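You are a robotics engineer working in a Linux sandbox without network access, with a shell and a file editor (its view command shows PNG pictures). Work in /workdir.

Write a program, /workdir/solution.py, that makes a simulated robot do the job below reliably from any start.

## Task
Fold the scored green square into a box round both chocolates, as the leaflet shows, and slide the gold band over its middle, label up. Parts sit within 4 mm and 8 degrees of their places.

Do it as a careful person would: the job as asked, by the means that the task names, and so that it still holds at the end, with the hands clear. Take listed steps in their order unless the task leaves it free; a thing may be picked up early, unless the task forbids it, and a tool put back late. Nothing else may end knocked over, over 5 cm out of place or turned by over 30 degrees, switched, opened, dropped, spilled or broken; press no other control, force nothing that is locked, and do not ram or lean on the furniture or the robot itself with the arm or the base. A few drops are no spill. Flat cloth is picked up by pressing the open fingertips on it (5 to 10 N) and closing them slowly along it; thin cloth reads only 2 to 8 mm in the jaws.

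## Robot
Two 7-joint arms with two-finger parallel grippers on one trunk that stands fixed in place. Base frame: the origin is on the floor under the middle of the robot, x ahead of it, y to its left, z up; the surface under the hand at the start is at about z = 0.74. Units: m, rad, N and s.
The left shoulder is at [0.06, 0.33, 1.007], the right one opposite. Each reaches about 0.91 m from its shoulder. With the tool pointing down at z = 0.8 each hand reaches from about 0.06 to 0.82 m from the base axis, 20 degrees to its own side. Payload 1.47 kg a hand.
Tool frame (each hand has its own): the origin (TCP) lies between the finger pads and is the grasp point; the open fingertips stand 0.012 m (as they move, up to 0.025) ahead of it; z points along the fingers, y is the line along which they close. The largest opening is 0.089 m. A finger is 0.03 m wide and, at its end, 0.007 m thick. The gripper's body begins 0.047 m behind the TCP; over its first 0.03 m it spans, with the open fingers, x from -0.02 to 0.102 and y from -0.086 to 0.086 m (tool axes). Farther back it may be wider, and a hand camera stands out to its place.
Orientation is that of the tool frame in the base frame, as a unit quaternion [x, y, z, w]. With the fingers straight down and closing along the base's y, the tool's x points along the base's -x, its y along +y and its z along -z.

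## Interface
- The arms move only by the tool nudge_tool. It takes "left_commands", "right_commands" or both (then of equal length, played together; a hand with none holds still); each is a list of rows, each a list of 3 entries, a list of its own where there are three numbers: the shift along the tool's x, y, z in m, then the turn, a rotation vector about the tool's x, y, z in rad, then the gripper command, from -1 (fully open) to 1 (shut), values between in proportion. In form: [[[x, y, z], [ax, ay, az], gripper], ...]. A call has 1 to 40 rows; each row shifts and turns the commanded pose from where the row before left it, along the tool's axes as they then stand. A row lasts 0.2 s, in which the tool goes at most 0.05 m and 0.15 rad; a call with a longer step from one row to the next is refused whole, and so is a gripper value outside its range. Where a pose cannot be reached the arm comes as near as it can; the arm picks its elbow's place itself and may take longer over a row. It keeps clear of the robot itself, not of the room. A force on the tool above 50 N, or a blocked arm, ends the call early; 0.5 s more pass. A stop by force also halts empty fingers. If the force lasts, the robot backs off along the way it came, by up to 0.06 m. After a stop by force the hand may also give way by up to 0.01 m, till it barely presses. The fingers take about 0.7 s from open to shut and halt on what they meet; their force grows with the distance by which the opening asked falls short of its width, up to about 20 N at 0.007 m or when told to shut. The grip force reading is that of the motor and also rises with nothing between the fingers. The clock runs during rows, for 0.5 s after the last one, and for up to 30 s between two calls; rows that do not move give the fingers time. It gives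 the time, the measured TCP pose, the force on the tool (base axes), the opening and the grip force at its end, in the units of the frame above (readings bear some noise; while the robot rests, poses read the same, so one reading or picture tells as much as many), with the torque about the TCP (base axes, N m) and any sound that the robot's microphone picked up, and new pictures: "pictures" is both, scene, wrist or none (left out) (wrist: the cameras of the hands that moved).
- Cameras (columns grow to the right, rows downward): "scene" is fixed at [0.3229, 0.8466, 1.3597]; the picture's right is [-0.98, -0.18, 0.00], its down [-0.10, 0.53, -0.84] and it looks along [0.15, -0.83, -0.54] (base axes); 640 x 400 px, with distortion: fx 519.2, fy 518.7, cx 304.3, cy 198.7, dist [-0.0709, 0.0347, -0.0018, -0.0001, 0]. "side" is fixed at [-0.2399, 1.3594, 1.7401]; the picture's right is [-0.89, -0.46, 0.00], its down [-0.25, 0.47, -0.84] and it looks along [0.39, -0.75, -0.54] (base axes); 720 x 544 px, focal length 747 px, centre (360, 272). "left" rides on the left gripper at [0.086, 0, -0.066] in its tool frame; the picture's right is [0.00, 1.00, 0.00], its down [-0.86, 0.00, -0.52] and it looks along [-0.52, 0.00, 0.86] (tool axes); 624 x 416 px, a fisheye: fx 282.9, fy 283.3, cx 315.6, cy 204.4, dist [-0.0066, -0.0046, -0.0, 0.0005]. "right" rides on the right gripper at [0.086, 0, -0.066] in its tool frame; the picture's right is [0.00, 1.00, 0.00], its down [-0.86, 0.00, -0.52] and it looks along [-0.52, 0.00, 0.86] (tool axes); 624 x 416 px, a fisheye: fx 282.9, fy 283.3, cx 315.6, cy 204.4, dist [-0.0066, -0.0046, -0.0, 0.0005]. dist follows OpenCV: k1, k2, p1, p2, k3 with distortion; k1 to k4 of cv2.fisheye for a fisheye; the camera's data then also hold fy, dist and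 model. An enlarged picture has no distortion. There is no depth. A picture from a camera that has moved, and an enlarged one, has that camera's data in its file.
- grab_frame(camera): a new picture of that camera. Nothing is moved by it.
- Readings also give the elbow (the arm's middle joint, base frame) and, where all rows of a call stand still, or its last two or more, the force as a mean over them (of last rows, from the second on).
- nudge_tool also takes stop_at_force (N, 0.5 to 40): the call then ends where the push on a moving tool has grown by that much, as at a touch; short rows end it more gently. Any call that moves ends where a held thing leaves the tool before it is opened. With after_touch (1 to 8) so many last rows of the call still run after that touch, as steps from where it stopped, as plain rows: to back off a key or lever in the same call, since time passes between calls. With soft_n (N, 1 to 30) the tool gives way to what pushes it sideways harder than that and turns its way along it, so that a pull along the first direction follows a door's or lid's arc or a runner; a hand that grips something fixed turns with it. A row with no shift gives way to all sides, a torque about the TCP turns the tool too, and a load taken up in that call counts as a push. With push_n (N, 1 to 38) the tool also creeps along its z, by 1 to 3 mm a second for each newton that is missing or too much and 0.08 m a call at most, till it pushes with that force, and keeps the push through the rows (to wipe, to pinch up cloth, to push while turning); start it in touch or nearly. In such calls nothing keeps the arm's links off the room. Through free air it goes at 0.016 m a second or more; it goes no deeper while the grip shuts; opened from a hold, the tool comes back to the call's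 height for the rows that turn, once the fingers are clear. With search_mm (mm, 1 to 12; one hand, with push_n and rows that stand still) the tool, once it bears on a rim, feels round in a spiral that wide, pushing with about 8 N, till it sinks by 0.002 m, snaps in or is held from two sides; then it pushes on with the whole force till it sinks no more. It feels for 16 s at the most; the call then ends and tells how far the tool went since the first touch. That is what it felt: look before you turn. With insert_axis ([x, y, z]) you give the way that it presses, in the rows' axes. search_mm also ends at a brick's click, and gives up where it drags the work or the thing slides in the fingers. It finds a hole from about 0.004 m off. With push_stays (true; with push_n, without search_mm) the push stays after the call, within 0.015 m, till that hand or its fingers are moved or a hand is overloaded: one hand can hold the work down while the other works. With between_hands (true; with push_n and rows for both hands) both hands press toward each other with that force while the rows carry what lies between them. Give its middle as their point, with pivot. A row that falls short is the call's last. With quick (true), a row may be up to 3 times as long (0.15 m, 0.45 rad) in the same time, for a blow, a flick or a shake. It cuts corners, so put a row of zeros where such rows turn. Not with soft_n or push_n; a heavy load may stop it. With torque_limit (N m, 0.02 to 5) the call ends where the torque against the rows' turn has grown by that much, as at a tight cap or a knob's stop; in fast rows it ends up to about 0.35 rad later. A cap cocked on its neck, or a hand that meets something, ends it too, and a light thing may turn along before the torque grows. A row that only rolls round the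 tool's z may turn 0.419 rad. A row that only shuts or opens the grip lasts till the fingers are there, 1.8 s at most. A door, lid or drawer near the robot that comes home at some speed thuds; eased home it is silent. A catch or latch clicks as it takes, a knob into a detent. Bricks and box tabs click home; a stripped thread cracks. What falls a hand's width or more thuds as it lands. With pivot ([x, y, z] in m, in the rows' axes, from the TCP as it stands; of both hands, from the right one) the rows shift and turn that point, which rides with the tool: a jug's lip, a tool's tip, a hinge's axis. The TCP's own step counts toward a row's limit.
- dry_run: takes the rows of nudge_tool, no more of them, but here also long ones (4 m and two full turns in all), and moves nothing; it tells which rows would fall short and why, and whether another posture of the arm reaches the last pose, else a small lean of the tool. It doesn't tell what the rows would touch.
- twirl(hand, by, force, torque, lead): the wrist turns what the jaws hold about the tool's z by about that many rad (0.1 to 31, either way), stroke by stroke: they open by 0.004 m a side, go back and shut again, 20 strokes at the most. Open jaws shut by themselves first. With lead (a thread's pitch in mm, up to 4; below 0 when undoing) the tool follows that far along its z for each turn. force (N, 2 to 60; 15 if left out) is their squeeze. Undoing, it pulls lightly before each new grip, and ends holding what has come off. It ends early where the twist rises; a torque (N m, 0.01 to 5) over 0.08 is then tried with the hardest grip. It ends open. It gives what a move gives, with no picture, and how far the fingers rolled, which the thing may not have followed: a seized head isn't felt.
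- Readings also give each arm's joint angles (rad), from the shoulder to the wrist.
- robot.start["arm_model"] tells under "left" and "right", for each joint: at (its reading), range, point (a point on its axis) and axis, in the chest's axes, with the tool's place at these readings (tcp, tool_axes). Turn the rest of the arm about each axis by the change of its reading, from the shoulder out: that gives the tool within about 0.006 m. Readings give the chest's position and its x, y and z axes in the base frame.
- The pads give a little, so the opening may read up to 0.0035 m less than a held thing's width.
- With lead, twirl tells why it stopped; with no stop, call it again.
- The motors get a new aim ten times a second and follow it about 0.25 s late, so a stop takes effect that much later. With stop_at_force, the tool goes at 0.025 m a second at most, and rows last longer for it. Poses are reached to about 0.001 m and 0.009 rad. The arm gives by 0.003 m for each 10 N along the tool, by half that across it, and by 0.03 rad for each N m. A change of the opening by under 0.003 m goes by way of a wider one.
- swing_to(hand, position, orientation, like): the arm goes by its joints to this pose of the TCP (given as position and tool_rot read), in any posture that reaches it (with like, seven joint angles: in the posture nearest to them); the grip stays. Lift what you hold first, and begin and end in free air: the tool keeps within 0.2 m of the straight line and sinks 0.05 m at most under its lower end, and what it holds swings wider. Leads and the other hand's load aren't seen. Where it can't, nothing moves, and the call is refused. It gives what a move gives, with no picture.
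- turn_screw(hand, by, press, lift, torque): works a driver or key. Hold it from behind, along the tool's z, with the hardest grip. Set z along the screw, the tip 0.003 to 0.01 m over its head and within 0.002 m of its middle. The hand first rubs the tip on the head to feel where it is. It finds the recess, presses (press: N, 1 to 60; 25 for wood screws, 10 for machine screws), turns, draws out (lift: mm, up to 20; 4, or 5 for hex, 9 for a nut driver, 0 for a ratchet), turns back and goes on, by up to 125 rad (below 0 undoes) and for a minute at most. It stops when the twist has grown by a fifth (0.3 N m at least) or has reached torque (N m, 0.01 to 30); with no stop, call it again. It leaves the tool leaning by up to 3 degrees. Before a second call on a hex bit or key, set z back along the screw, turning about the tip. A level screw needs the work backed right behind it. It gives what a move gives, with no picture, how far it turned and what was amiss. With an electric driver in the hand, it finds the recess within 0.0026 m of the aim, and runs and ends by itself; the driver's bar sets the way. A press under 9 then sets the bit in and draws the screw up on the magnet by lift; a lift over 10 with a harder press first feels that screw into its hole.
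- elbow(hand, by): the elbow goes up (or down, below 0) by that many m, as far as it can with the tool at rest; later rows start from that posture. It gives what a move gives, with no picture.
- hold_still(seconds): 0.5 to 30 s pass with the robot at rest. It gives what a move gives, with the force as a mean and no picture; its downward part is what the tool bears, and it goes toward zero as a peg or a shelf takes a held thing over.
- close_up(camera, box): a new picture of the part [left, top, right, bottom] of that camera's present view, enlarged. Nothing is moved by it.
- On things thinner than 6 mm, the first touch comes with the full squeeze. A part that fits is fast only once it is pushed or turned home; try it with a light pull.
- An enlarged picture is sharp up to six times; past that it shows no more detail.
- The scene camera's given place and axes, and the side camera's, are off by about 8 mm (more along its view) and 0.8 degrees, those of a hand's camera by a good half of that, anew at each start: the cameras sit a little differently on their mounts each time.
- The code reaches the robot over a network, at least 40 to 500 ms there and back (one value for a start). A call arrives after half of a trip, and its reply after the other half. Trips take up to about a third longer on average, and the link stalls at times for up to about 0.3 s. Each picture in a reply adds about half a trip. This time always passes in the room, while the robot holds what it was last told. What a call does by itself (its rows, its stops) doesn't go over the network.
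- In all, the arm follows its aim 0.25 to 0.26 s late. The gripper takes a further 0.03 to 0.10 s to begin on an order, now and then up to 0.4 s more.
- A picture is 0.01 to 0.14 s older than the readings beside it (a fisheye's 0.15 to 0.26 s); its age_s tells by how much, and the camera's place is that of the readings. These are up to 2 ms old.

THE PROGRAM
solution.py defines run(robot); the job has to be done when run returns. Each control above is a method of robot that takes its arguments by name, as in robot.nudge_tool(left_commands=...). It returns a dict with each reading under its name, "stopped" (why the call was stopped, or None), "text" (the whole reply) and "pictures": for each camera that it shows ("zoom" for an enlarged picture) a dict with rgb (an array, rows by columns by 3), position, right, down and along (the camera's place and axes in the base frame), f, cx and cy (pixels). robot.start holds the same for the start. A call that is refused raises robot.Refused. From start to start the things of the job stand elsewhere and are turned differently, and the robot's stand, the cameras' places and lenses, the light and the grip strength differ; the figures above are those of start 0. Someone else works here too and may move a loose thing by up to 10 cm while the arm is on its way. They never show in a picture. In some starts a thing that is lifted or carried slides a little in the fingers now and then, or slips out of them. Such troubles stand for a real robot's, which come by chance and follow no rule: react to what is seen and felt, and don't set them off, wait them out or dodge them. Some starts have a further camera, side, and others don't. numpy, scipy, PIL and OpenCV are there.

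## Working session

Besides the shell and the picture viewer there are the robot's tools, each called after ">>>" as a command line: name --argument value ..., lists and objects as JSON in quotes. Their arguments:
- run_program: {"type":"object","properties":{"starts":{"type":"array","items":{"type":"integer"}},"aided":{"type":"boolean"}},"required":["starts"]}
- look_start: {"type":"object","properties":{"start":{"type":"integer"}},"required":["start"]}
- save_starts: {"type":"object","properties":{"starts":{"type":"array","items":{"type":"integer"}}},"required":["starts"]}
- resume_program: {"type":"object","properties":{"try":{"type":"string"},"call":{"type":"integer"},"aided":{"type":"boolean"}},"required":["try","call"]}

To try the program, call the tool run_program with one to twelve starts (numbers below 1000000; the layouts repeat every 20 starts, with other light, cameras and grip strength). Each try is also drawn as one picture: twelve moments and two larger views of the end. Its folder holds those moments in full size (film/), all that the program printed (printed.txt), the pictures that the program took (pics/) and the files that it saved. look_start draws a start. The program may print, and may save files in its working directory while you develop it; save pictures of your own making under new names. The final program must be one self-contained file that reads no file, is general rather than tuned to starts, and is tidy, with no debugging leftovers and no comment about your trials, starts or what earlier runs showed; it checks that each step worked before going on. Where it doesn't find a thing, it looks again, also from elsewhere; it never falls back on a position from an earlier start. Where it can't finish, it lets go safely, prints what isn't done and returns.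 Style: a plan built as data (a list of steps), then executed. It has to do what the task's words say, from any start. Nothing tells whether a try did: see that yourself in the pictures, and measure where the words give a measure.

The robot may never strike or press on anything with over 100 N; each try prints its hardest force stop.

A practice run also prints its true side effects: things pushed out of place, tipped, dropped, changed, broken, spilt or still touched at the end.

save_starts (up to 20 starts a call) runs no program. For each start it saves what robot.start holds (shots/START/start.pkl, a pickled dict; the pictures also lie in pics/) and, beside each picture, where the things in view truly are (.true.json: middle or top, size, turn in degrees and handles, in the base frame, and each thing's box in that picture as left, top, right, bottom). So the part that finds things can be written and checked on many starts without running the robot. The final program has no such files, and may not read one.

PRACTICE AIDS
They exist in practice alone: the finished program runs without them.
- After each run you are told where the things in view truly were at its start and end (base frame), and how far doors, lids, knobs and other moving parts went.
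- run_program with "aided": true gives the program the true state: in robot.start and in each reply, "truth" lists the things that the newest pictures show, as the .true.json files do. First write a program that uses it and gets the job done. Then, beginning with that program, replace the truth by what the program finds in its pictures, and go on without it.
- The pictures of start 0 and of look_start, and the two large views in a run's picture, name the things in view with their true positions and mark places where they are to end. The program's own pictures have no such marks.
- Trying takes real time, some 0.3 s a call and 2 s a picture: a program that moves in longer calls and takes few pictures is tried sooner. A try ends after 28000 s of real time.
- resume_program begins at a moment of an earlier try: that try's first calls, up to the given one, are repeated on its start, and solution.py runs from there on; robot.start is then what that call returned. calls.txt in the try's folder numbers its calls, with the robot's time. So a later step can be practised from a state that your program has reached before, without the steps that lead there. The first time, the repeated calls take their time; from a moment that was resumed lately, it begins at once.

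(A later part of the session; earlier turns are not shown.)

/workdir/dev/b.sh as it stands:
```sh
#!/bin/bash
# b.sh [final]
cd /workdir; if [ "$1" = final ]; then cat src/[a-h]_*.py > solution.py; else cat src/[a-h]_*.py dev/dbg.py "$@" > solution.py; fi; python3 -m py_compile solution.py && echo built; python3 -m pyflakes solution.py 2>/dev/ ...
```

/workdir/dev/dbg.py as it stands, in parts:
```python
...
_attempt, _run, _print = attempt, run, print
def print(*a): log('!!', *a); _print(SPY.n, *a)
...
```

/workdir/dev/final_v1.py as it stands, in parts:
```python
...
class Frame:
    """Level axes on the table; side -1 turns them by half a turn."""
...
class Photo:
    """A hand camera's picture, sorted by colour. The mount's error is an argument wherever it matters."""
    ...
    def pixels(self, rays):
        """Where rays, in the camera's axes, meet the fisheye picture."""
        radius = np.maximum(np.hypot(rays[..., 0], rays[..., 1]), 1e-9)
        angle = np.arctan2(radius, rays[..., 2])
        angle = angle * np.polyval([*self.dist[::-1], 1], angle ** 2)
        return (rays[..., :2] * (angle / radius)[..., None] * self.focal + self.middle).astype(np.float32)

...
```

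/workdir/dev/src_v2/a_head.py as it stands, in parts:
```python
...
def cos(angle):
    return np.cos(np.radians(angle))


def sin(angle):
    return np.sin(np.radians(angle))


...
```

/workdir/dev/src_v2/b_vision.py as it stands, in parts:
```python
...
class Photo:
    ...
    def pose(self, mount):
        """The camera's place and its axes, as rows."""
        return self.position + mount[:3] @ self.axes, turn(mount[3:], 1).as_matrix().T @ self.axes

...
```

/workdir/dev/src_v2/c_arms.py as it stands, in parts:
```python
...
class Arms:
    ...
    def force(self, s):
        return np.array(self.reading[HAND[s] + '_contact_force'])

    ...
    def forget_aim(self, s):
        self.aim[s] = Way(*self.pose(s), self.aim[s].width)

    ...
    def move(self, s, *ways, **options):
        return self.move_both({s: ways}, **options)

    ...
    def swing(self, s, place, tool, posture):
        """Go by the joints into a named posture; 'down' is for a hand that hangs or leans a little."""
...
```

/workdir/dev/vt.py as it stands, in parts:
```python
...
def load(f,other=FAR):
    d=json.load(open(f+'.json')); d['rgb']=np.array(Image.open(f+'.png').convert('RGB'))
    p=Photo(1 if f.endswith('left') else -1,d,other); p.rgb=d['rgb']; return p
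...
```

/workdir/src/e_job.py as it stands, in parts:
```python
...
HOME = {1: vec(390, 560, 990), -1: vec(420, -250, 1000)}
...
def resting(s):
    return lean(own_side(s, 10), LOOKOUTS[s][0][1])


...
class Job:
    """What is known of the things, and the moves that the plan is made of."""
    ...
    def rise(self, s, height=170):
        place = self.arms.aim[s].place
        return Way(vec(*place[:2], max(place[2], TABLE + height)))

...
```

View /workdir/runs/041_start59/film.png

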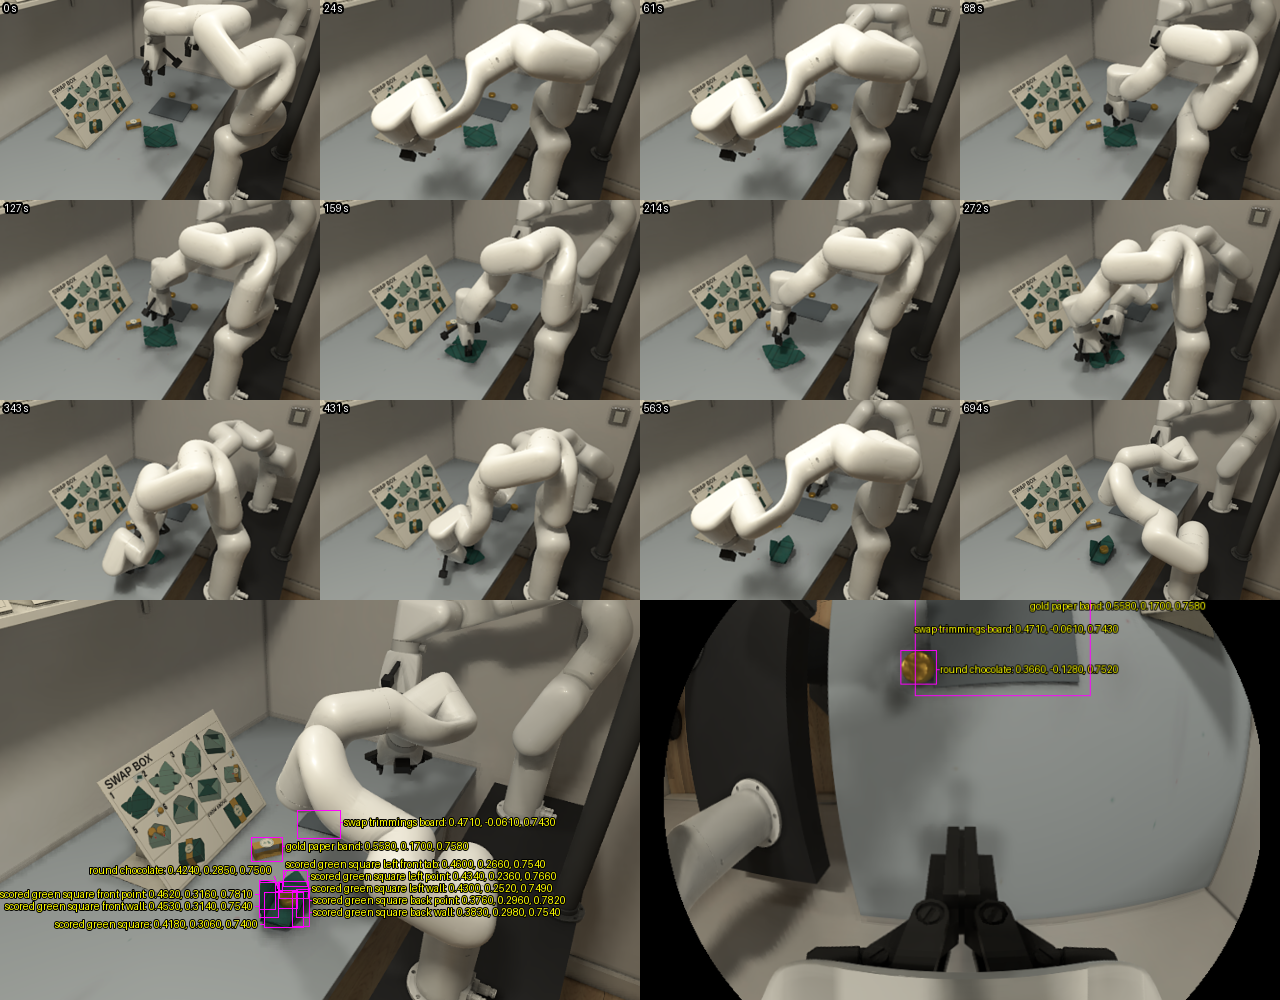

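```bash
cd /workdir; cp solution.py dev/final_v1.py; rm -rf dev/src_v3; cp -r src dev/src_v3; dev/b.sh; sed -n '/lay in the second/,/fold in the left/p' runs/039_start39/log.txt | cut -c1-180; grep -E 'grasp_choc|pack_choc|go_and' runs/039_start39/elbows.txt | tail -n 14 | cut -c1-125
```

```text
built
== lay in the second chocolate (call 292, 534 s)
  299 pack_chocolate<attempt  80  81  79  80 |  41  39 |  15  18 |  73  72 |  -1  -1 @[419.2 309.1 102.9] F[[0,0,0],[0,-1,1]]
      true                    81  82  82  82 |  40  39 |  18  18 |  73  72 |  -1  -1 d[ 0.2  1.1 -0.1] choc [[-22, -2]]
    choc [ 366.  -128.4  752.2] 0.93 err [-0.  -0.4  0.2]
    choc [ 366.3 -128.6  751.5] 0.95 err [ 0.3 -0.6 -0.5]
    squeeze 1 True ask 36.4 w 39.0 f 7.1
    choc [404.7 382.9 823.3] 0.95 err [-0.3 -0.1 -1.7]
  315 pack_chocolate<attempt  79  80  79  79 |  39  40 |  16  17 |  72  72 |   0  -0 @[419.6 308.4 102.8] F[[1,0,0],[0,0,0]]
      true                    81  82  82  82 |  40  39 |  18  18 |  73  72 |  -1  -1 d[ 0.6  0.4 -0.2] choc [[-21, -2]]
  321 pack_chocolate<attempt  80  80  79  80 |  41  41 |  16  17 |  73  72 |  -0  -1 @[419.8 308.4 102.9] F[[1,0,0],[0,0,0]]
      true                    81  82  82  82 |  40  39 |  18  18 |  73  72 |  -1  -1 d[ 0.8  0.4 -0.1] choc [[23, -1], [-21, -2]]
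    choc [416.9 328.7 751.1] 0.88 err [ 0.9 -2.3  1.1]
== fold in the left short point (call 321, 586 s)
306 grasp_chocolate<pack_chocolate l [362,-119,809] e[121,165,1250] q[1.4,0.5,-0.7,2.3,-1.1,-0.4,1.0] r [420,-250,1000] e[-4,
309 grasp_chocolate<pack_chocolate l [362,-120,776] e[114,134,1224] q[1.5,0.6,-0.7,2.3,-0.9,-0.5,0.9] r [420,-250,1000] e[-4,
310 grasp_chocolate<pack_chocolate l [362,-120,776] e[114,134,1224] q[1.5,0.6,-0.7,2.3,-0.9,-0.5,0.9] r [420,-250,1000] e[-4,
311 jaws<squeeze<grasp_chocolate<p l [362,-120,776] e[114,134,1224] q[1.5,0.6,-0.7,2.3,-0.9,-0.5,0.9] r [420,-250,1000] e[-4,
312 grasp_chocolate<pack_chocolate l [361,-119,859] e[127,207,1268] q[1.2,0.3,-0.5,2.1,-1.8,-0.3,1.7] r [420,-250,1000] e[-4,
313 pack_chocolate<attempt<attempt l [402,392,849] e[249,364,1233] q[0.0,0.6,-0.8,2.1,-2.1,-1.3,0.4] r [420,-250,1000] e[-4,-
316 pack_chocolate<attempt<attempt l [413,339,787] e[273,352,1212] q[0.1,0.7,-0.7,2.2,-2.0,-1.1,0.3] r [420,-250,1000] e[-4,-
317 set_down<pack_chocolate<attemp l [414,339,775] e[281,352,1204] q[0.0,0.7,-0.7,2.2,-1.9,-1.1,0.2] r [420,-250,1000] e[-4,-
318 jaws<set_down<pack_chocolate<a l [414,339,775] e[281,352,1204] q[0.0,0.7,-0.7,2.2,-1.9,-1.1,0.2] r [420,-250,1000] e[-4,-
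319 pack_chocolate<attempt<attempt l [401,392,875] e[236,361,1245] q[0.1,0.5,-0.8,2.1,-2.2,-1.3,0.4] r [420,-250,1000] e[-4,-
423 leave_work<settle<go_and_gaze< l [410,357,771] e[181,393,1273] q[-0.5,0.3,-0.1,2.5,1.1,1.1,-2.7] r [448,118,910] e[174,-2
424 leave_work<settle<go_and_gaze< l [410,357,771] e[181,393,1273] q[-0.5,0.3,-0.1,2.5,1.1,1.1,-2.7] r [448,118,910] e[172,-2
425 swing<settle<go_and_gaze<carry l [410,358,771] e[181,393,1273] q[-0.5,0.3,-0.1,2.5,1.1,1.1,-2.7] r [565,164,911] e[262,-1
426 gaze<go_and_gaze<carry_band<pr l [410,358,771] e[181,393,1273] q[-0.5,0.3,-0.1,2.5,1.1,1.1,-2.7] r [564,165,907] e[261,-1
```

>>> run_program --starts '[59,51]' --aided true

```text
start 59: the program ran to its end; ended at 1051 s after 549 calls; force stops 0; side effects: none; picture: runs/042_start59/film.png
truly, at the start (base frame, m): scored green square middle [0.411, 0.171, 0.741], turned 172.0 degrees; gold paper band middle [0.558, 0.17, 0.758], turned -38.0 degrees; round chocolate middle [0.366, -0.128, 0.752], turned 109.0 degrees; round chocolate middle [0.53, -0.181, 0.749], turned -172.0 degrees; scored green square front point middle [0.422, 0.243, 0.751], turned to 16.0 degrees (shut 86.0, open 0.0); swap trimmings board middle [0.471, -0.061, 0.743], turned -85.0 degrees; scored green square front wall middle [0.418, 0.216, 0.743], turned to 9.0 degrees (shut 90.0, open 0.0); scored green square left front tab middle [0.471, 0.201, 0.746], turned to 22.0 degrees (shut 90.0, open 0.0); scored green square right front tab middle [0.362, 0.217, 0.746], turned to 22.0 degrees (shut 90.0, open 0.0); scored green square left point middle [0.491, 0.159, 0.749], turned to 16.0 degrees (shut 90.0, open 0.0); scored green square right point middle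 [0.331, 0.182, 0.749], turned to 16.0 degrees (shut 90.0, open 0.0); scored green square left wall middle [0.468, 0.162, 0.743], turned to 8.9 degrees (shut 90.0, open 0.0); scored green square right wall middle [0.354, 0.179, 0.743], turned to 8.9 degrees (shut 90.0, open 0.0); scored green square back point middle [0.4, 0.098, 0.751], turned to 16.0 degrees (shut 90.0, open 0.0); scored green square back wall middle [0.404, 0.125, 0.743], turned to 9.0 degrees (shut 90.0, open 0.0); scored green square left back tab middle [0.46, 0.124, 0.746], turned to 22.0 degrees (shut 90.0, open 0.0)
truly, at the end (base frame, m): scored green square middle [0.421, 0.311, 0.742], turned 105.0 degrees; gold paper band middle [0.421, 0.311, 0.758], turned -76.0 degrees; round chocolate middle [0.415, 0.331, 0.751], turned 95.0 degrees; round chocolate middle [0.426, 0.289, 0.751], turned -147.0 degrees; scored green square right point middle [0.412, 0.342, 0.768], turned to 86.4 degrees (shut 90.0, open 0.0); scored green square right wall middle [0.409, 0.354, 0.755], turned to 91.2 degrees (shut 90.0, open 0.0); scored green square left point middle [0.43, 0.278, 0.768], turned to 87.5 degrees (shut 90.0, open 0.0); scored green square left wall middle [0.433, 0.267, 0.755], turned to 90.2 degrees (shut 90.0, open 0.0); scored green square right back tab middle [0.382, 0.337, 0.752], turned to 89.9 degrees (shut 90.0, open 0.0); scored green square left back tab middle [0.401, 0.268, 0.753], turned to 89.9 degrees (shut 90.0, open 0.0); scored green square front point middle [0.437, 0.315, 0.771], turned to 82.9 degrees (shut 86.0, open 0.0); scored green square back point middle [0.405, 0.306, 0.77], turned to 87.4 degrees (shut 90.0, open 0.0); scored green square front wall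 middle [0.451, 0.319, 0.755], turned to 91.0 degrees (shut 90.0, open 0.0); scored green square back wall middle [0.39, 0.302, 0.755], turned to 91.0 degrees (shut 90.0, open 0.0); swap trimmings board middle [0.471, -0.061, 0.743], turned -85.0 degrees; swap box leaflet middle [0.759, 0.21, 0.873], turned -85.0 degrees
truly, parts that move: scored green square front point turns from 86 (shut) to 0 (open) degrees: 16 at the start, -7 to 88 on the way, 82.9 at the end; scored green square front wall turns from 90 (shut) to 0 (open) degrees: 9 at the start, 2.2 to 134.3 on the way, 91 at the end; scored green square left front tab turns from 90 (shut) to 0 (open) degrees: 22 at the start, 22 to 145.7 on the way, 89.9 at the end; scored green square right front tab turns from 90 (shut) to 0 (open) degrees: 22 at the start, 22 to 145.7 on the way, 89.9 at the end; scored green square left point turns from 90 (shut) to 0 (open) degrees: 16 at the start, 16 to 109.3 on the way, 87.5 at the end; scored green square right point turns from 90 (shut) to 0 (open) degrees: 16 at the start, 16 to 110.8 on the way, 86.4 at the end; scored green square left wall turns from 90 (shut) to 0 (open) degrees: 8.9 at the start, 5.7 to 96.4 on the way, 90.2 at the end; scored green square right wall turns from 90 (shut) to 0 (open) degrees: 8.9 at the start, 3.8 to 96.1 on the way, 91.2 at the end
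549 The box is folded round both chocolates, with the band on its middle.

start 51: the program ran to its end; ended at 905 s after 525 calls; force stops 0; side effects: none; picture: runs/042_start51/film.png
truly, at the start (base frame, m): scored green square middle [0.445, 0.076, 0.741], turned -134.0 degrees; gold paper band middle [0.377, -0.285, 0.758], turned -92.0 degrees; round chocolate middle [0.65, -0.193, 0.749], turned -162.0 degrees; round chocolate middle [0.47, -0.103, 0.755], turned -80.0 degrees; scored green square front point middle [0.392, 0.127, 0.751], turned to 16.0 degrees (shut 86.0, open 0.0); scored green square left point middle [0.501, 0.135, 0.749], turned to 16.0 degrees (shut 90.0, open 0.0); scored green square left front tab middle [0.455, 0.143, 0.746], turned to 22.0 degrees (shut 90.0, open 0.0); scored green square left wall middle [0.485, 0.118, 0.743], turned to 8.9 degrees (shut 90.0, open 0.0); scored green square front wall middle [0.412, 0.108, 0.743], turned to 9.0 degrees (shut 90.0, open 0.0); scored green square left back tab middle [0.511, 0.089, 0.746], turned to 22.0 degrees (shut 90.0, open 0.0); scored green square back point middle [0.497, 0.026, 0.751], turned to 16.0 degrees (shut 90.0, open 0.0); scored green square back wall middle [0.477, 0.045, 0.743], turned to 9.0 degrees (shut 90.0, open 0.0); scored green square right front tab middle [0.378, 0.064, 0.746], turned to 22.0 degrees (shut 90.0, open 0.0); scored green square right wall middle [0.404, 0.035, 0.743], turned to 8.9 degrees (shut 90.0, open 0.0); scored green square right back tab middle [0.434, 0.01, 0.746], turned to 22.0 degrees (shut 90.0, open 0.0); scored green square right point middle [0.388, 0.018, 0.749], turned to 16.0 degrees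 (shut 90.0, open 0.0)
truly, at the end (base frame, m): scored green square middle [0.418, 0.31, 0.742], turned -76.0 degrees; gold paper band middle [0.418, 0.31, 0.758], turned -78.0 degrees; round chocolate middle [0.422, 0.288, 0.751], turned -91.0 degrees; round chocolate middle [0.413, 0.33, 0.751], turned -95.0 degrees; scored green square left point middle [0.41, 0.341, 0.768], turned to 85.2 degrees (shut 90.0, open 0.0); scored green square left wall middle [0.407, 0.353, 0.755], turned to 92.5 degrees (shut 90.0, open 0.0); scored green square right point middle [0.425, 0.278, 0.768], turned to 86.2 degrees (shut 90.0, open 0.0); scored green square right wall middle [0.428, 0.267, 0.755], turned to 91.4 degrees (shut 90.0, open 0.0); scored green square left back tab middle [0.438, 0.352, 0.752], turned to 89.6 degrees (shut 90.0, open 0.0); scored green square right front tab middle [0.397, 0.268, 0.752], turned to 89.8 degrees (shut 90.0, open 0.0); scored green square right back tab middle [0.456, 0.282, 0.752], turned to 89.6 degrees (shut 90.0, open 0.0); scored green square back point middle [0.434, 0.314, 0.771], turned to 82.9 degrees (shut 90.0, open 0.0); scored green square front point middle [0.402, 0.306, 0.77], turned to 87.5 degrees (shut 86.0, open 0.0); scored green square back wall middle [0.448, 0.318, 0.755], turned to 90.9 degrees (shut 90.0, open 0.0); scored green square front wall middle [0.387, 0.302, 0.755], turned to 91.0 degrees (shut 90.0, open 0.0); swap trimmings board middle [0.495, -0.13, 0.743], turned -87.0 degrees
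truly, parts that move: scored green square front point turns from 86 (shut) to 0 (open) degrees: 16 at the start, -8.8 to 90.2 on the way, 87.5 at the end; scored green square left point turns from 90 (shut) to 0 (open) degrees: 16 at the start, 16 to 110.5 on the way, 85.2 at the end; scored green square left front tab turns from 90 (shut) to 0 (open) degrees: 22 at the start, 22 to 140.6 on the way, 89.7 at the end; scored green square left wall turns from 90 (shut) to 0 (open) degrees: 8.9 at the start, 3.1 to 96.1 on the way, 92.5 at the end; scored green square front wall turns from 90 (shut) to 0 (open) degrees: 9 at the start, 1.8 to 131.1 on the way, 91 at the end; scored green square left back tab turns from 90 (shut) to 0 (open) degrees: 22 at the start, 22 to 133.2 on the way, 89.6 at the end; scored green square back point turns from 90 (shut) to 0 (open) degrees: 16 at the start, 12.6 to 87.7 on the way, 82.9 at the end; scored green square back wall turns from 90 (shut) to 0 (open) degrees: 9 at the start, 1.8 to 122.6 on the way, 90.9 at the end
525 The box is folded round both chocolates, with the band on its middle.
```

```bash
cd /workdir; grep -E 'stop|SHORT' runs/042_start59/log.txt | cut -c1-170 | head; n=$(grep 'lay in the second' runs/042_start59/log.txt | sed 's/.*call \([0-9]*\).*/\1/'); awk -v n=$n '$1>n && $1<n+30' runs/042_start59/elbows.txt | sed 's/ r \[.*//' | cut -c1-125
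python3 - <<'EOF'
import pickle, glob
s = pickle.load(open(sorted(glob.glob('shots/*/start.pkl'))[0], 'rb'))
for h in ('left', 'right'): print(h, [[round(x, 2) for x in r] for r in s['arm_model'][h]['range']])
EOF
sed -n '296,322p' runs/041_start59/calls.txt | tr '\n' ';'; echo; python3 - <<'EOF'
import json, glob
for f in sorted(glob.glob('/workdir/runs/041_start59/pics/*_left.json'))[-9:]:
    d = json.load(open(f)); print(f[-13:], [round(x*1000) for x in d['position']], [round(x,2) for x in d['along']])
EOF
sed -n '/lay in the second/,/fold in the left/p' runs/042_start51/log.txt | cut -c1-150 | tail -n 8
```

```text
    stop 101 bring_card<attempt<attempt<run<run<<module><_run stopped in row 5 (left hand): the force on the tool changed by as much
    stop 285 set_down<pack_chocolate<attempt<attempt<run<run< stopped in row 8 (right hand): the force on the tool changed by as muc
290 leave_work<settle<go_home<pack l [390,560,990] e[81,362,1301] q[-0.5,-0.1,-0.4,2.1,0.5,1.4,-2.2]
291 leave_work<settle<go_home<pack l [390,560,990] e[81,362,1301] q[-0.5,-0.1,-0.4,2.1,0.5,1.4,-2.2]
292 swing<settle<go_home<pack_choc l [390,560,990] e[81,362,1301] q[-0.5,-0.1,-0.4,2.1,0.5,1.4,-2.2]
293 leave_work<settle<stand_by<pac l [390,560,990] e[81,362,1301] q[-0.5,-0.1,-0.4,2.1,0.5,1.4,-2.2]
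294 swing<settle<stand_by<pack_cho l [382,492,910] e[115,377,1294] q[-0.5,0.1,-0.4,2.2,0.6,1.4,-2.5]
297 jaws<grasp_chocolate<pack_choc l [382,492,910] e[115,377,1294] q[-0.5,0.1,-0.4,2.2,0.6,1.4,-2.5]
298 leave_work<settle<go_and_gaze< l [382,492,910] e[115,377,1294] q[-0.5,0.1,-0.4,2.2,0.6,1.4,-2.5]
299 swing<settle<go_and_gaze<grasp l [319,-47,910] e[69,340,1303] q[1.2,-0.2,-0.2,2.7,0.2,-0.0,-0.3]
300 gaze<go_and_gaze<grasp_chocola l [319,-47,870] e[102,315,1301] q[1.9,-0.1,-1.0,2.8,0.2,-0.2,-0.3]
303 grasp_chocolate<pack_chocolate l [362,-119,808] e[120,167,1250] q[1.4,0.5,-0.7,2.3,-1.1,-0.4,1.0]
306 grasp_chocolate<pack_chocolate l [360,-119,775] e[115,135,1224] q[1.5,0.6,-0.7,2.3,-0.9,-0.5,0.9]
307 grasp_chocolate<pack_chocolate l [360,-119,775] e[115,135,1224] q[1.5,0.6,-0.7,2.3,-0.9,-0.5,0.9]
308 jaws<squeeze<grasp_chocolate<p l [360,-119,775] e[115,135,1224] q[1.5,0.6,-0.7,2.3,-0.9,-0.5,0.9]
309 grasp_chocolate<pack_chocolate l [361,-120,861] e[124,204,1270] q[1.3,0.3,-0.6,2.1,-1.8,-0.3,1.7]
310 pack_chocolate<attempt<attempt l [400,391,850] e[252,355,1234] q[0.1,0.6,-0.9,2.2,-2.1,-1.3,0.3]
313 pack_chocolate<attempt<attempt l [412,339,788] e[275,344,1214] q[0.1,0.7,-0.7,2.3,-1.9,-1.1,0.2]
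314 set_down<pack_chocolate<attemp l [412,339,776] e[280,340,1206] q[0.1,0.7,-0.7,2.3,-1.9,-1.1,0.2]
315 jaws<set_down<pack_chocolate<a l [412,340,776] e[280,340,1206] q[0.1,0.7,-0.7,2.3,-1.9,-1.1,0.2]
316 pack_chocolate<attempt<attempt l [399,391,877] e[236,352,1247] q[0.1,0.5,-0.9,2.2,-2.2,-1.3,0.4]
left [[-3.05, 3.05], [-2.02, 2.06], [-3.05, 3.05], [-0.05, 3.16], [-3.05, 3.05], [-1.66, 3.11], [-3.05, 3.05]]
right [[-3.05, 3.05], [-2.02, 2.06], [-3.05, 3.05], [-0.05, 3.16], [-3.05, 3.05], [-1.66, 3.11], [-3.05, 3.05]]
296 572.8 s grab_frame;297 576.9 s nudge_tool;298 579.3 s nudge_tool;299 581.0 s nudge_tool;300 584.2 s nudge_tool;301 585.4 s hold_still;302 585.7 s grab_frame;303 588.2 s nudge_tool;304 589.2 s nudge_tool;305 591.2 s swing_to;306 592.2 s nudge_tool;307 593.5 s swing_to;308 594.7 s hold_still;309 595.0 s grab_frame;310 597.3 s nudge_tool;311 598.3 s nudge_tool;312 599.6 s nudge_tool;313 601.6 s nudge_tool;314 604.6 s swing_to;315 606.1 s nudge_tool;316 607.3 s hold_still;317 607.6 s grab_frame;318 611.7 s nudge_tool;319 613.0 s hold_still;320 613.2 s grab_frame;321 617.6 s nudge_tool;322 620.8 s nudge_tool;
312_left.json [433, 306, 876] [0.05, -0.2, -0.98]
353_left.json [384, 478, 1018] [0.04, -0.24, -0.97]
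362_left.json [335, -74, 976] [0.05, -0.08, -1.0]
365_left.json [378, -140, 915] [0.04, -0.1, -0.99]
386_left.json [404, 522, 1091] [0.0, 0.0, -1.0]
389_left.json [454, 231, 1090] [0.0, 0.0, -1.0]
397_left.json [384, 478, 1018] [0.04, -0.23, -0.97]
403_left.json [336, -72, 974] [0.04, -0.07, -1.0]
406_left.json [379, -141, 915] [0.03, -0.1, -0.99]
    squeeze 1 True ask 36.4 w 38.4 f 6.1
    choc [399.1 382.5 824.4] 0.96 err [ 0.1  1.5 -1.6]
  313 pack_chocolate<attempt  77  78  78  78 |  38  38 |  16  17 |  70  69 |   0   9 @[416.8 308.8 103.9] F[[0,0,0],[0,0,0]]
      true                    78  77  80  76 |  40  40 |  18  18 |  72  67 |  -2  14 d[-0.2  0.8 -0.1] choc [[-20, -1]]
  319 pack_chocolate<attempt  77  78  78  77 |  40  39 |  17  17 |  70  69 |  -1   9 @[416.9 308.6 104.1] F[[0,0,-1],[0,-1,0]]
      true                    78  77  80  76 |  40  40 |  18  18 |  72  67 |  -2  14 d[-0.1  0.6  0.1] choc [[-19, 0], [21, -1]]
    choc [413.2 327.2 751.2] 0.85 err [ 0.2 -1.8  1.2]
== fold in the left short point (call 319, 548 s)
```

```bash
cd /workdir; python3 - <<'EOF'
import glob, re, ast
rows = {}
for f in sorted(glob.glob('runs/03[6-9]_start*/elbows.txt') + glob.glob('runs/04*_start*/elbows.txt')):
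    L = open(f).read().splitlines(); cur = None
    for i, l in enumerate(L):
        if 'gaze<go_and_gaze<grasp' in l:
            seq = [x for x in L[i-1:i+9] if 'grasp' in x]
            P = [re.findall(r'([lr]) (\[.*?\]) e(\[.*?\]) q(\[.*?\])', x) for x in seq]
            for k in (0, 1):
                p = [[ast.literal_eval(v) for v in x[k][1:]] for x in P]
                low = min(p, key=lambda v: v[0][2])
                if low[0][2] < 800 and p[1][0][2] > 800:
                    rows[('lr'[k], low[0][1], low[0][0])] = f"{f[5:16]} q4max {max(v[2][3] for v in p):.1f} q6min {min(v[2][5] for v in p):.1f} elbow zmin {min(v[1][2] for v in p)} q1 {low[2][0]}"
seen = []
for k in sorted(rows):
    if any(k[0] == s[0] and abs(k[1]-s[1]) < 8 and abs(k[2]-s[2]) < 8 for s in seen): continue
    seen.append(k); print(k[0], k[2], k[1], rows[k])
EOF
```

```text
l 541 -181 037_start27 q4max 2.1 q6min 0.0 elbow zmin 1173 q1 0.6
l 385 -134 037_start42 q4max 2.6 q6min -0.0 elbow zmin 1227 q1 1.7
l 362 -120 039_start39 q4max 2.8 q6min -0.5 elbow zmin 1224 q1 1.5
l 465 -94 042_start51 q4max 2.5 q6min 0.0 elbow zmin 1232 q1 0.8
l 600 -94 039_start29 q4max 2.2 q6min -0.1 elbow zmin 1184 q1 0.7
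l 603 -68 038_start35 q4max 2.3 q6min -0.1 elbow zmin 1190 q1 0.7
l 530 -42 037_start30 q4max 2.4 q6min -0.1 elbow zmin 1219 q1 0.2
l 430 -32 038_start37 q4max 2.8 q6min -0.4 elbow zmin 1230 q1 3.1
l 350 -10 036_start26 q4max 3.1 q6min -0.5 elbow zmin 1251 q1 3.0
l 466 10 038_start32 q4max 2.7 q6min 0.2 elbow zmin 1261 q1 1.0
l 500 14 037_start45 q4max 2.5 q6min 0.2 elbow zmin 1251 q1 0.7
l 408 30 040_start34 q4max 2.8 q6min 0.4 elbow zmin 1279 q1 1.1
l 466 31 038_start24 q4max 2.7 q6min 0.2 elbow zmin 1262 q1 1.1
l 321 39 038_start38 q4max 2.9 q6min 0.4 elbow zmin 1272 q1 1.4
l 455 40 036_start23 q4max 2.8 q6min -0.4 elbow zmin 1222 q1 2.7
l 554 54 036_start21 q4max 2.4 q6min 0.3 elbow zmin 1241 q1 0.4
l 313 55 037_start40 q4max 2.7 q6min 0.6 elbow zmin 1293 q1 0.9
l 368 55 038_start36 q4max 2.7 q6min 0.5 elbow zmin 1286 q1 0.9
l 279 156 037_start33 q4max 2.9 q6min 0.6 elbow zmin 1276 q1 0.8
l 347 180 038_start24 q4max 2.8 q6min 0.6 elbow zmin 1287 q1 0.6
l 439 185 040_start41 q4max 2.9 q6min 0.3 elbow zmin 1275 q1 1.1
l 407 209 040_start34 q4max 2.6 q6min 0.7 elbow zmin 1291 q1 0.2
l 469 214 040_start34 q4max 2.8 q6min 0.5 elbow zmin 1288 q1 0.5
l 588 377 038_start28 q4max 2.4 q6min 0.4 elbow zmin 1253 q1 -0.2
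r 632 -222 039_start29 q4max 2.4 q6min 0.2 elbow zmin 1239 q1 0.1
r 336 -207 038_start37 q4max 2.8 q6min 0.7 elbow zmin 1298 q1 0.0
r 479 -198 037_start27 q4max 2.4 q6min 0.6 elbow zmin 1274 q1 -0.2
r 642 -198 037_start31 q4max 2.4 q6min 0.2 elbow zmin 1227 q1 0.2
r 527 -192 042_start59 q4max 2.3 q6min 0.7 elbow zmin 1260 q1 0.3
r 372 -176 036_start20 q4max 2.8 q6min 0.6 elbow zmin 1287 q1 0.1
r 535 -173 038_start36 q4max 2.3 q6min 0.7 elbow zmin 1253 q1 0.3
r 445 -163 036_start23 q4max 2.6 q6min 0.5 elbow zmin 1283 q1 -0.0
r 556 -156 037_start42 q4max 2.2 q6min 0.7 elbow zmin 1247 q1 0.3
r 515 -154 037_start45 q4max 2.4 q6min 0.6 elbow zmin 1260 q1 0.1
r 502 -141 038_start24 q4max 2.4 q6min 0.6 elbow zmin 1268 q1 0.2
r 420 -130 038_start35 q4max 2.7 q6min 0.5 elbow zmin 1290 q1 0.1
r 396 -126 038_start32 q4max 2.8 q6min 0.5 elbow zmin 1292 q1 0.2
r 579 -126 037_start26 q4max 2.6 q6min 0.1 elbow zmin 1242 q1 0.5
r 490 -120 038_start38 q4max 2.4 q6min 0.5 elbow zmin 1268 q1 0.0
r 440 -113 040_start41 q4max 2.6 q6min 0.5 elbow zmin 1282 q1 0.1
r 436 -91 037_start30 q4max 2.6 q6min 0.4 elbow zmin 1279 q1 0.1
r 449 -69 039_start34 q4max 2.6 q6min 0.4 elbow zmin 1276 q1 0.2
r 315 -51 037_start33 q4max 2.8 q6min 0.5 elbow zmin 1285 q1 0.3
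r 426 -50 040_start34 q4max 2.6 q6min 0.4 elbow zmin 1275 q1 0.2
r 559 34 040_start41 q4max 2.1 q6min 0.4 elbow zmin 1214 q1 0.4
r 442 44 038_start28 q4max 2.5 q6min 0.3 elbow zmin 1254 q1 0.6
r 509 128 038_start32 q4max 2.1 q6min 0.3 elbow zmin 1205 q1 0.5
```

```bash
cd /workdir; python3 - <<'EOF'
import glob, json, numpy as np, cv2, importlib.util
spec = importlib.util.spec_from_file_location('S', 'dev/final_v1.py'); S = importlib.util.module_from_spec(spec); spec.loader.exec_module(S)
fs = sorted(glob.glob('runs/041_start51/pics/*.png')); fs = [f for f in fs if f.endswith(('left.png', 'right.png'))]
fs = [f for f in fs if 300 < int(f.split('/')[-1][:3]) < 500]
print([f.split('/')[-1][:-4] for f in fs])
tiles = []
for f in fs[:18]:
    d = json.load(open(f[:-4] + '.json')); im = cv2.imread(f); d['rgb'] = im[..., ::-1]
    p = S.Photo(1, d, None); F = S.Frame(419, 307, 103)
    u, v = np.meshgrid(np.arange(-70, 70, 0.6), np.arange(-60, 60, 0.6))
    pts = F.origin + u[..., None] * F.x - v[..., None] * F.y + S.UP * 19
    t = cv2.remap(im, p.pixels((pts - p.position) @ p.axes.T), None, cv2.INTER_CUBIC)
    cv2.putText(t, f.split('/')[-1][:-4], (3, 14), 0, 0.5, (0, 0, 255), 1); tiles.append(t)
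tiles += [tiles[0] * 0] * (-len(tiles) % 6)
cv2.imwrite('dev/t.png', np.vstack([np.hstack(tiles[i:i+6]) for i in range(0, len(tiles), 6)]))
EOF
```

```text
['301_left', '308_left', '318_right', '324_right', '327_right', '335_right', '341_right', '348_left', '355_left', '358_left', '365_left', '372_left', '379_left', '381_right', '389_right', '405_right', '415_left', '417_right', '426_right', '451_left', '453_right', '457_left', '459_right', '475_left', '477_right', '484_right', '487_right']
```

View /workdir/dev/t.png

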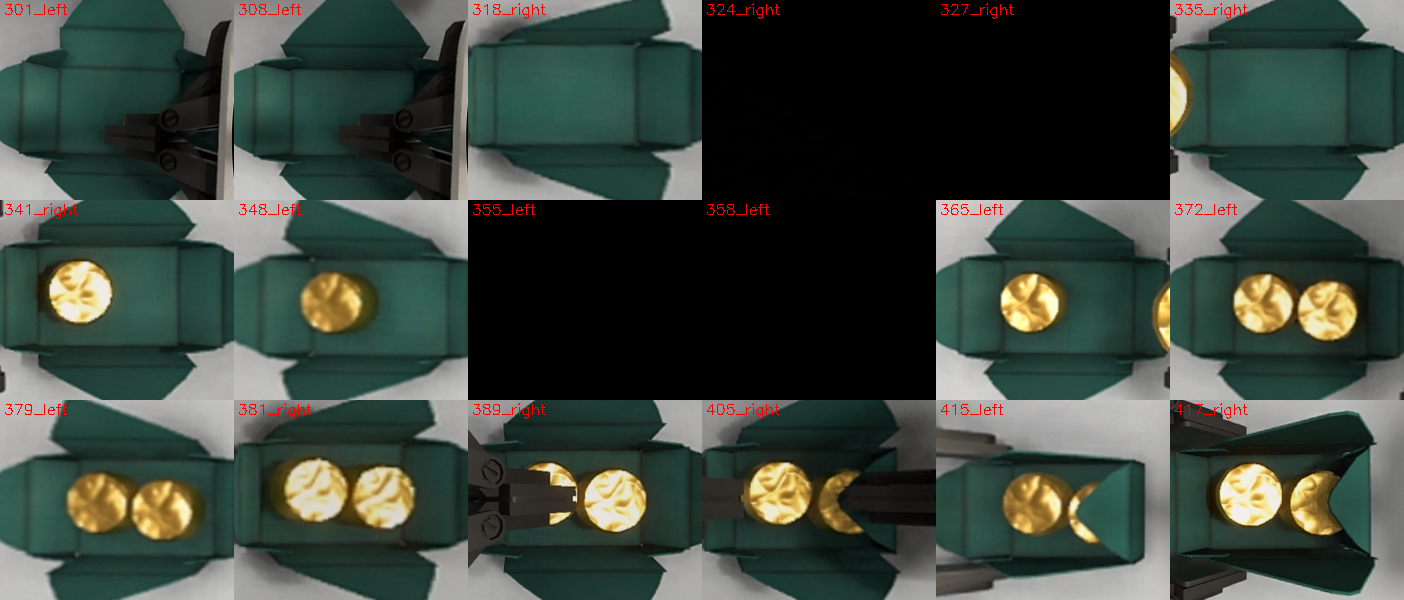

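```bash
cd /workdir; python3 - <<'EOF'
import glob, re, ast, numpy as np
for d in sorted(glob.glob('runs/03[89]_start*') + glob.glob('runs/04[02]_start*')):
    L = open(d + '/log.txt').read().splitlines(); E = open(d + '/elbows.txt').read().splitlines(); out = d[5:]
    for name, nxt, k in (('first', '== lay in the second', 0), ('second', '== fold in the left', 1)):
        j = next(i for i, l in enumerate(L) if l.startswith(nxt))
        true = re.search(r'choc (\[\[.*\]\])', L[j-2]).group(1); n = int(L[j-3].split()[0])
        card = [float(x) for x in re.search(r'@\[(.*?)\]', [l for l in L[:j-3] if '@[' in l][-1]).group(1).split()]
        e = [l for l in E if int(l.split()[0]) < n and 'jaws<set_down' in l][-1]
        p = np.array(ast.literal_eval(re.findall(r'[lr] (\[.*?\])', e)[1-k]), float)
        a = np.radians(card[2]); x = (p[:2] - card[:2]) @ np.array([[np.cos(a), -np.sin(a)], [np.sin(a), np.cos(a)]])
        t = sorted(ast.literal_eval(true))[-k]
        out += f' | {name} true {t} tcp {x.round(1)} z {p[2]:.0f} seen err {re.search(r"err (.*)", L[j-1]).group(1)}'
    print(out)
EOF
```

```text
038_start24 | first true [-22, 0] tcp [-35.2   0.3] z 776 seen err [-0.6 -2.1  0.1] | second true [22, 1] tcp [31.1  0.1] z 776 seen err [ 0.9 -2.6  0.6]
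038_start28 | first true [-21, 0] tcp [-29.1   0.1] z 775 seen err [-0.2  0.   0. ] | second true [22, 1] tcp [32.1  1.6] z 778 seen err [ 0.9 -0.8  0.8]
038_start32 | first true [-22, 1] tcp [-31.5   0.6] z 774 seen err [ 0.9 -0.9  0.2] | second true [23, -1] tcp [32.8 -0.7] z 776 seen err [ 1.6 -1.1 -0.4]
038_start33 | first true [-19, 1] tcp [-30.5   1.2] z 775 seen err [ 0.4 -0.7 -0. ] | second true [22, -1] tcp [31.7 -1.1] z 778 seen err [ 0.6 -2.8  0.9]
038_start35 | first true [-22, -1] tcp [-32.4  -0.9] z 775 seen err [ 0.8  0.5 -0.8] | second true [22, -2] tcp [32.4 -2.1] z 777 seen err [ 0.4 -1.4  0.8]
038_start36 | first true [-21, 3] tcp [-32.2   3.3] z 776 seen err [ 0.3 -0.1 -0.2] | second true [21, -1] tcp [32.6 -0.9] z 777 seen err [ 0.2 -0.9  0.9]
038_start37 | first true [-20, 3] tcp [-31.4   2. ] z 774 seen err [-0.7 -0.9 -0.6] | second true [20, 1] tcp [32.   1.4] z 775 seen err [ 0.4 -1.   1.5]
038_start38 | first true [-21, 1] tcp [-33.3  -0.1] z 775 seen err [-0.6 -1.1 -0.2] | second true [22, 1] tcp [34.2  0.6] z 778 seen err [ 1.  -0.6  0. ]
039_start29 | first true [-20, 1] tcp [-28.9   1.5] z 776 seen err [-0.7 -0.9 -0.2] | second true [21, -1] tcp [30.5 -0.9] z 776 seen err [ 0.7 -2.1  1.2]
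039_start34 | first true [-21, -1] tcp [-31.   -0.9] z 778 seen err [ 0.2 -0.6  0. ] | second true [21, 1] tcp [31.7  0.4] z 776 seen err [ 0.5 -0.4 -0.2]
039_start39 | first true [-21, -1] tcp [-31.2  -1. ] z 775 seen err [ 0.7  0.  -0.1] | second true [23, -1] tcp [31.1 -1.3] z 775 seen err [ 0.9 -2.3  1.1]
039_start41 | first true [-19, -1] tcp [-30.4  -0.3] z 773 seen err [-0.8 -1.  -0.1] | second true [22, 0] tcp [33.3  0.7] z 777 seen err [-0.2 -2.9  1.4]
040_start34 | first true [-20, 0] tcp [-30.5   0.5] z 774 seen err [-0.5 -1.1  0.1] | second true [21, 0] tcp [31.   0.1] z 777 seen err [ 0.9 -0.5  0.1]
040_start41 | first true [-20, -2] tcp [-30.7  -2.7] z 774 seen err [ 0.1 -0.6 -0.5] | second true [22, 1] tcp [32.8  0.7] z 777 seen err [ 0.8 -1.5  1.2]
042_start51 | first true [-19, -1] tcp [-29.2  -1.3] z 775 seen err [-1.3 -1.  -0.3] | second true [21, -1] tcp [31.9 -0.9] z 778 seen err [ 0.2 -1.8  1.2]
042_start59 | first true [-21, 0] tcp [-31.1   0.3] z 775 seen err [-0.8  0.6 -0.2] | second true [23, 0] tcp [32.8 -0.3] z 776 seen err [ 0.8 -2.9  0.6]
```

```bash
cd /workdir; cat > dev/stuck.py <<'EOF'

def run(robot):
    job = Job(robot); a = job.arms
    def show(tag): _print(tag, a.pose(1)[0], np.round(a.reading['left_elbow'], 2), np.round(a.reading['left_joint angles'], 2), a.force(1), a.reading.get('stopped'))
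    show('start'); _print(robot.start['text'][:500])
    _print(a.move(1, job.rise(1), step=45)); show('rise'); _print(a.reading['text'][:400])
    for _ in range(2):
        try:
            a.reading = robot.elbow(hand='left', by=0.3); a.forget_aim(1); show('elbow'); _print(a.reading['text'][:200])
        except robot.Refused as e: _print('refused', e)
        _print(a.move(1, job.rise(1), step=45)); show('rise')
    try:
        a.swing(1, HOME[1], resting(1), 'down'); show('swing')
    except Exception as e: _print('swing', e)
EOF
dev/b.sh dev/stuck.py
```

```text
built
```

>>> resume_program --try "041_start59" --call 363

```text
start 59: the program ran to its end; ended at 708 s after 6 calls; force stops 0; side effects: none; picture: runs/043_start59/film.png
truly, at the start (base frame, m): scored green square middle [0.411, 0.171, 0.741], turned 172.0 degrees; gold paper band middle [0.558, 0.17, 0.758], turned -38.0 degrees; round chocolate middle [0.366, -0.128, 0.752], turned 109.0 degrees; round chocolate middle [0.53, -0.181, 0.749], turned -172.0 degrees; scored green square front point middle [0.422, 0.243, 0.751], turned to 16.0 degrees (shut 86.0, open 0.0); swap trimmings board middle [0.471, -0.061, 0.743], turned -85.0 degrees; scored green square front wall middle [0.418, 0.216, 0.743], turned to 9.0 degrees (shut 90.0, open 0.0); scored green square left front tab middle [0.471, 0.201, 0.746], turned to 22.0 degrees (shut 90.0, open 0.0); scored green square right front tab middle [0.362, 0.217, 0.746], turned to 22.0 degrees (shut 90.0, open 0.0); scored green square left point middle [0.491, 0.159, 0.749], turned to 16.0 degrees (shut 90.0, open 0.0); scored green square right point middle [0.331, 0.182, 0.749], turned to 16.0 degrees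 (shut 90.0, open 0.0); scored green square left wall middle [0.468, 0.162, 0.743], turned to 8.9 degrees (shut 90.0, open 0.0); scored green square right wall middle [0.354, 0.179, 0.743], turned to 8.9 degrees (shut 90.0, open 0.0); scored green square back point middle [0.4, 0.098, 0.751], turned to 16.0 degrees (shut 90.0, open 0.0); scored green square back wall middle [0.404, 0.125, 0.743], turned to 9.0 degrees (shut 90.0, open 0.0); scored green square left back tab middle [0.46, 0.124, 0.746], turned to 22.0 degrees (shut 90.0, open 0.0)
truly, at the end (base frame, m): scored green square middle [0.413, 0.304, 0.74], turned 106.0 degrees; gold paper band middle [0.558, 0.17, 0.758], turned -38.0 degrees; round chocolate middle [0.366, -0.128, 0.752], turned 109.0 degrees; round chocolate middle [0.424, 0.285, 0.75], turned -151.0 degrees; scored green square right point middle [0.393, 0.373, 0.767], turned to 18.0 degrees (shut 90.0, open 0.0); scored green square right front tab middle [0.431, 0.359, 0.754], turned to 71.7 degrees (shut 90.0, open 0.0); scored green square right wall middle [0.397, 0.357, 0.749], turned to 39.0 degrees (shut 90.0, open 0.0); scored green square right back tab middle [0.37, 0.341, 0.754], turned to 87.5 degrees (shut 90.0, open 0.0); swap trimmings board middle [0.471, -0.061, 0.743], turned -85.0 degrees; scored green square front point middle [0.457, 0.317, 0.78], turned to 18.0 degrees (shut 86.0, open 0.0); scored green square back point middle [0.374, 0.293, 0.782], turned to -1.5 degrees (shut 90.0, open 0.0); scored green square front wall middle [0.449, 0.314, 0.753], turned to 63.5 degrees (shut 90.0, open 0.0); scored green square back wall middle [0.379, 0.294, 0.754], turned to 79.2 degrees (shut 90.0, open 0.0);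 scored green square left front tab middle [0.458, 0.267, 0.754], turned to 70.9 degrees (shut 90.0, open 0.0); scored green square left back tab middle [0.396, 0.249, 0.754], turned to 87.3 degrees (shut 90.0, open 0.0); scored green square left wall middle [0.428, 0.251, 0.749], turned to 39.5 degrees (shut 90.0, open 0.0)
truly, parts that move: scored green square front point turns from 86 (shut) to 0 (open) degrees: 16 at the start, 16 to 19.6 on the way, 18 at the end; scored green square front wall turns from 90 (shut) to 0 (open) degrees: 9 at the start, 3.2 to 116.5 on the way, 63.5 at the end; scored green square left front tab turns from 90 (shut) to 0 (open) degrees: 22 at the start, 22 to 125.4 on the way, 70.9 at the end; scored green square right front tab turns from 90 (shut) to 0 (open) degrees: 22 at the start, 22 to 125.7 on the way, 71.7 at the end; scored green square left point turns from 90 (shut) to 0 (open) degrees: 16 at the start, 16 to 20.1 on the way, 18 at the end; scored green square right point turns from 90 (shut) to 0 (open) degrees: 16 at the start, 16 to 19.8 on the way, 18 at the end; scored green square left wall turns from 90 (shut) to 0 (open) degrees: 8.9 at the start, 2.8 to 95.4 on the way, 39.5 at the end; scored green square right wall turns from 90 (shut) to 0 (open) degrees: 8.9 at the start, 3.8 to 94.9 on the way, 39 at the end
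start [ 362.1 -116.3  810.7] [0.3 0.3 1.1] [ 3.1 -1.4 -1.6  2.2  1.1 -1.1 -1.9] [ 0.3  0.4 -0.1] None
t: 697.1
left_position: [0.3621, -0.1163, 0.8107]
left_tool_rot: [0.821, -0.475, 0.268, 0.171]
left_contact_force: [0.3, 0.4, -0.1]
left_moment: [0.0, 0.0, 0.01]
left_width: 0.0622
left_finger_force: 0.1
left_joint angles: [3.081, -1.379, -1.606, 2.185, 1.107, -1.133, -1.902]
left_elbow: [0.351, 0.2944, 1.0628]
left hand out of reach, approached as far as the arm can: row 1 (row 1: joint 1 at its end (1 is at the shoulder); short by 0.011 m and 0.0 rad)
right_position: [0.4199, -0.2499, 1.0002]

False
rise [ 362.1 -116.3  810.7] [0.3 0.3 1.1] [ 3.1 -1.4 -1.6  2.2  1.1 -1.1 -1.9] [-0.1  0.8  0.3] None
t: 698.2
left_position: [0.3621, -0.1163, 0.8107]
left_tool_rot: [0.821, -0.475, 0.268, 0.171]
left_contact_force: [-0.1, 0.8, 0.3]
left_moment: [-0.02, 0.01, 0.02]
left_width: 0.0622
left_finger_force: 0.1
left_joint angles: [3.081, -1.379, -1.606, 2.185, 1.107, -1.133, -1.902]
left_elbow: [0.351, 0.2944, 1.0628]
left hand out of reach, approached as far as the arm can: row 1 (row 1: joint 1 at i
elbow [ 362.1 -116.3  810.7] [0.3 0.3 1.1] [ 3.1 -1.4 -1.6  2.2  1.1 -1.1 -1.9] [-0.2  0.5 -0.4] None
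t: 699.2
left_position: [0.3621, -0.1163, 0.8107]
left_tool_rot: [0.821, -0.475, 0.268, 0.171]
left_contact_force: [-0.2, 0.5, -0.4]
left_moment: [0.01, 0.02, -0.03]
left_width: 0.0622
left_finger_for
False
rise [ 362.1 -116.3  810.7] [0.3 0.3 1.1] [ 3.1 -1.4 -1.6  2.2  1.1 -1.1 -1.9] [ 0.9  0.  -0.1] None
elbow [ 362.1 -116.3  810.7] [0.3 0.3 1.1] [ 3.1 -1.4 -1.6  2.2  1.1 -1.1 -1.9] [-0.2  0.  -0.6] None
t: 701.3
left_position: [0.3621, -0.1163, 0.8107]
left_tool_rot: [0.821, -0.475, 0.268, 0.171]
left_contact_force: [-0.2, 0.0, -0.6]
left_moment: [-0.01, 0.03, 0.0]
left_width: 0.0622
left_finger_forc
False
rise [ 362.1 -116.3  810.7] [0.3 0.3 1.1] [ 3.1 -1.4 -1.6  2.2  1.1 -1.1 -1.9] [ 0.9  0.2 -0.6] None
swing [389.9 560.  989.9] [0.1 0.4 1.3] [-0.7 -0.1 -0.2  2.1  0.5  1.4 -2.2] [ 0.4 -0.2  0.2] None
```

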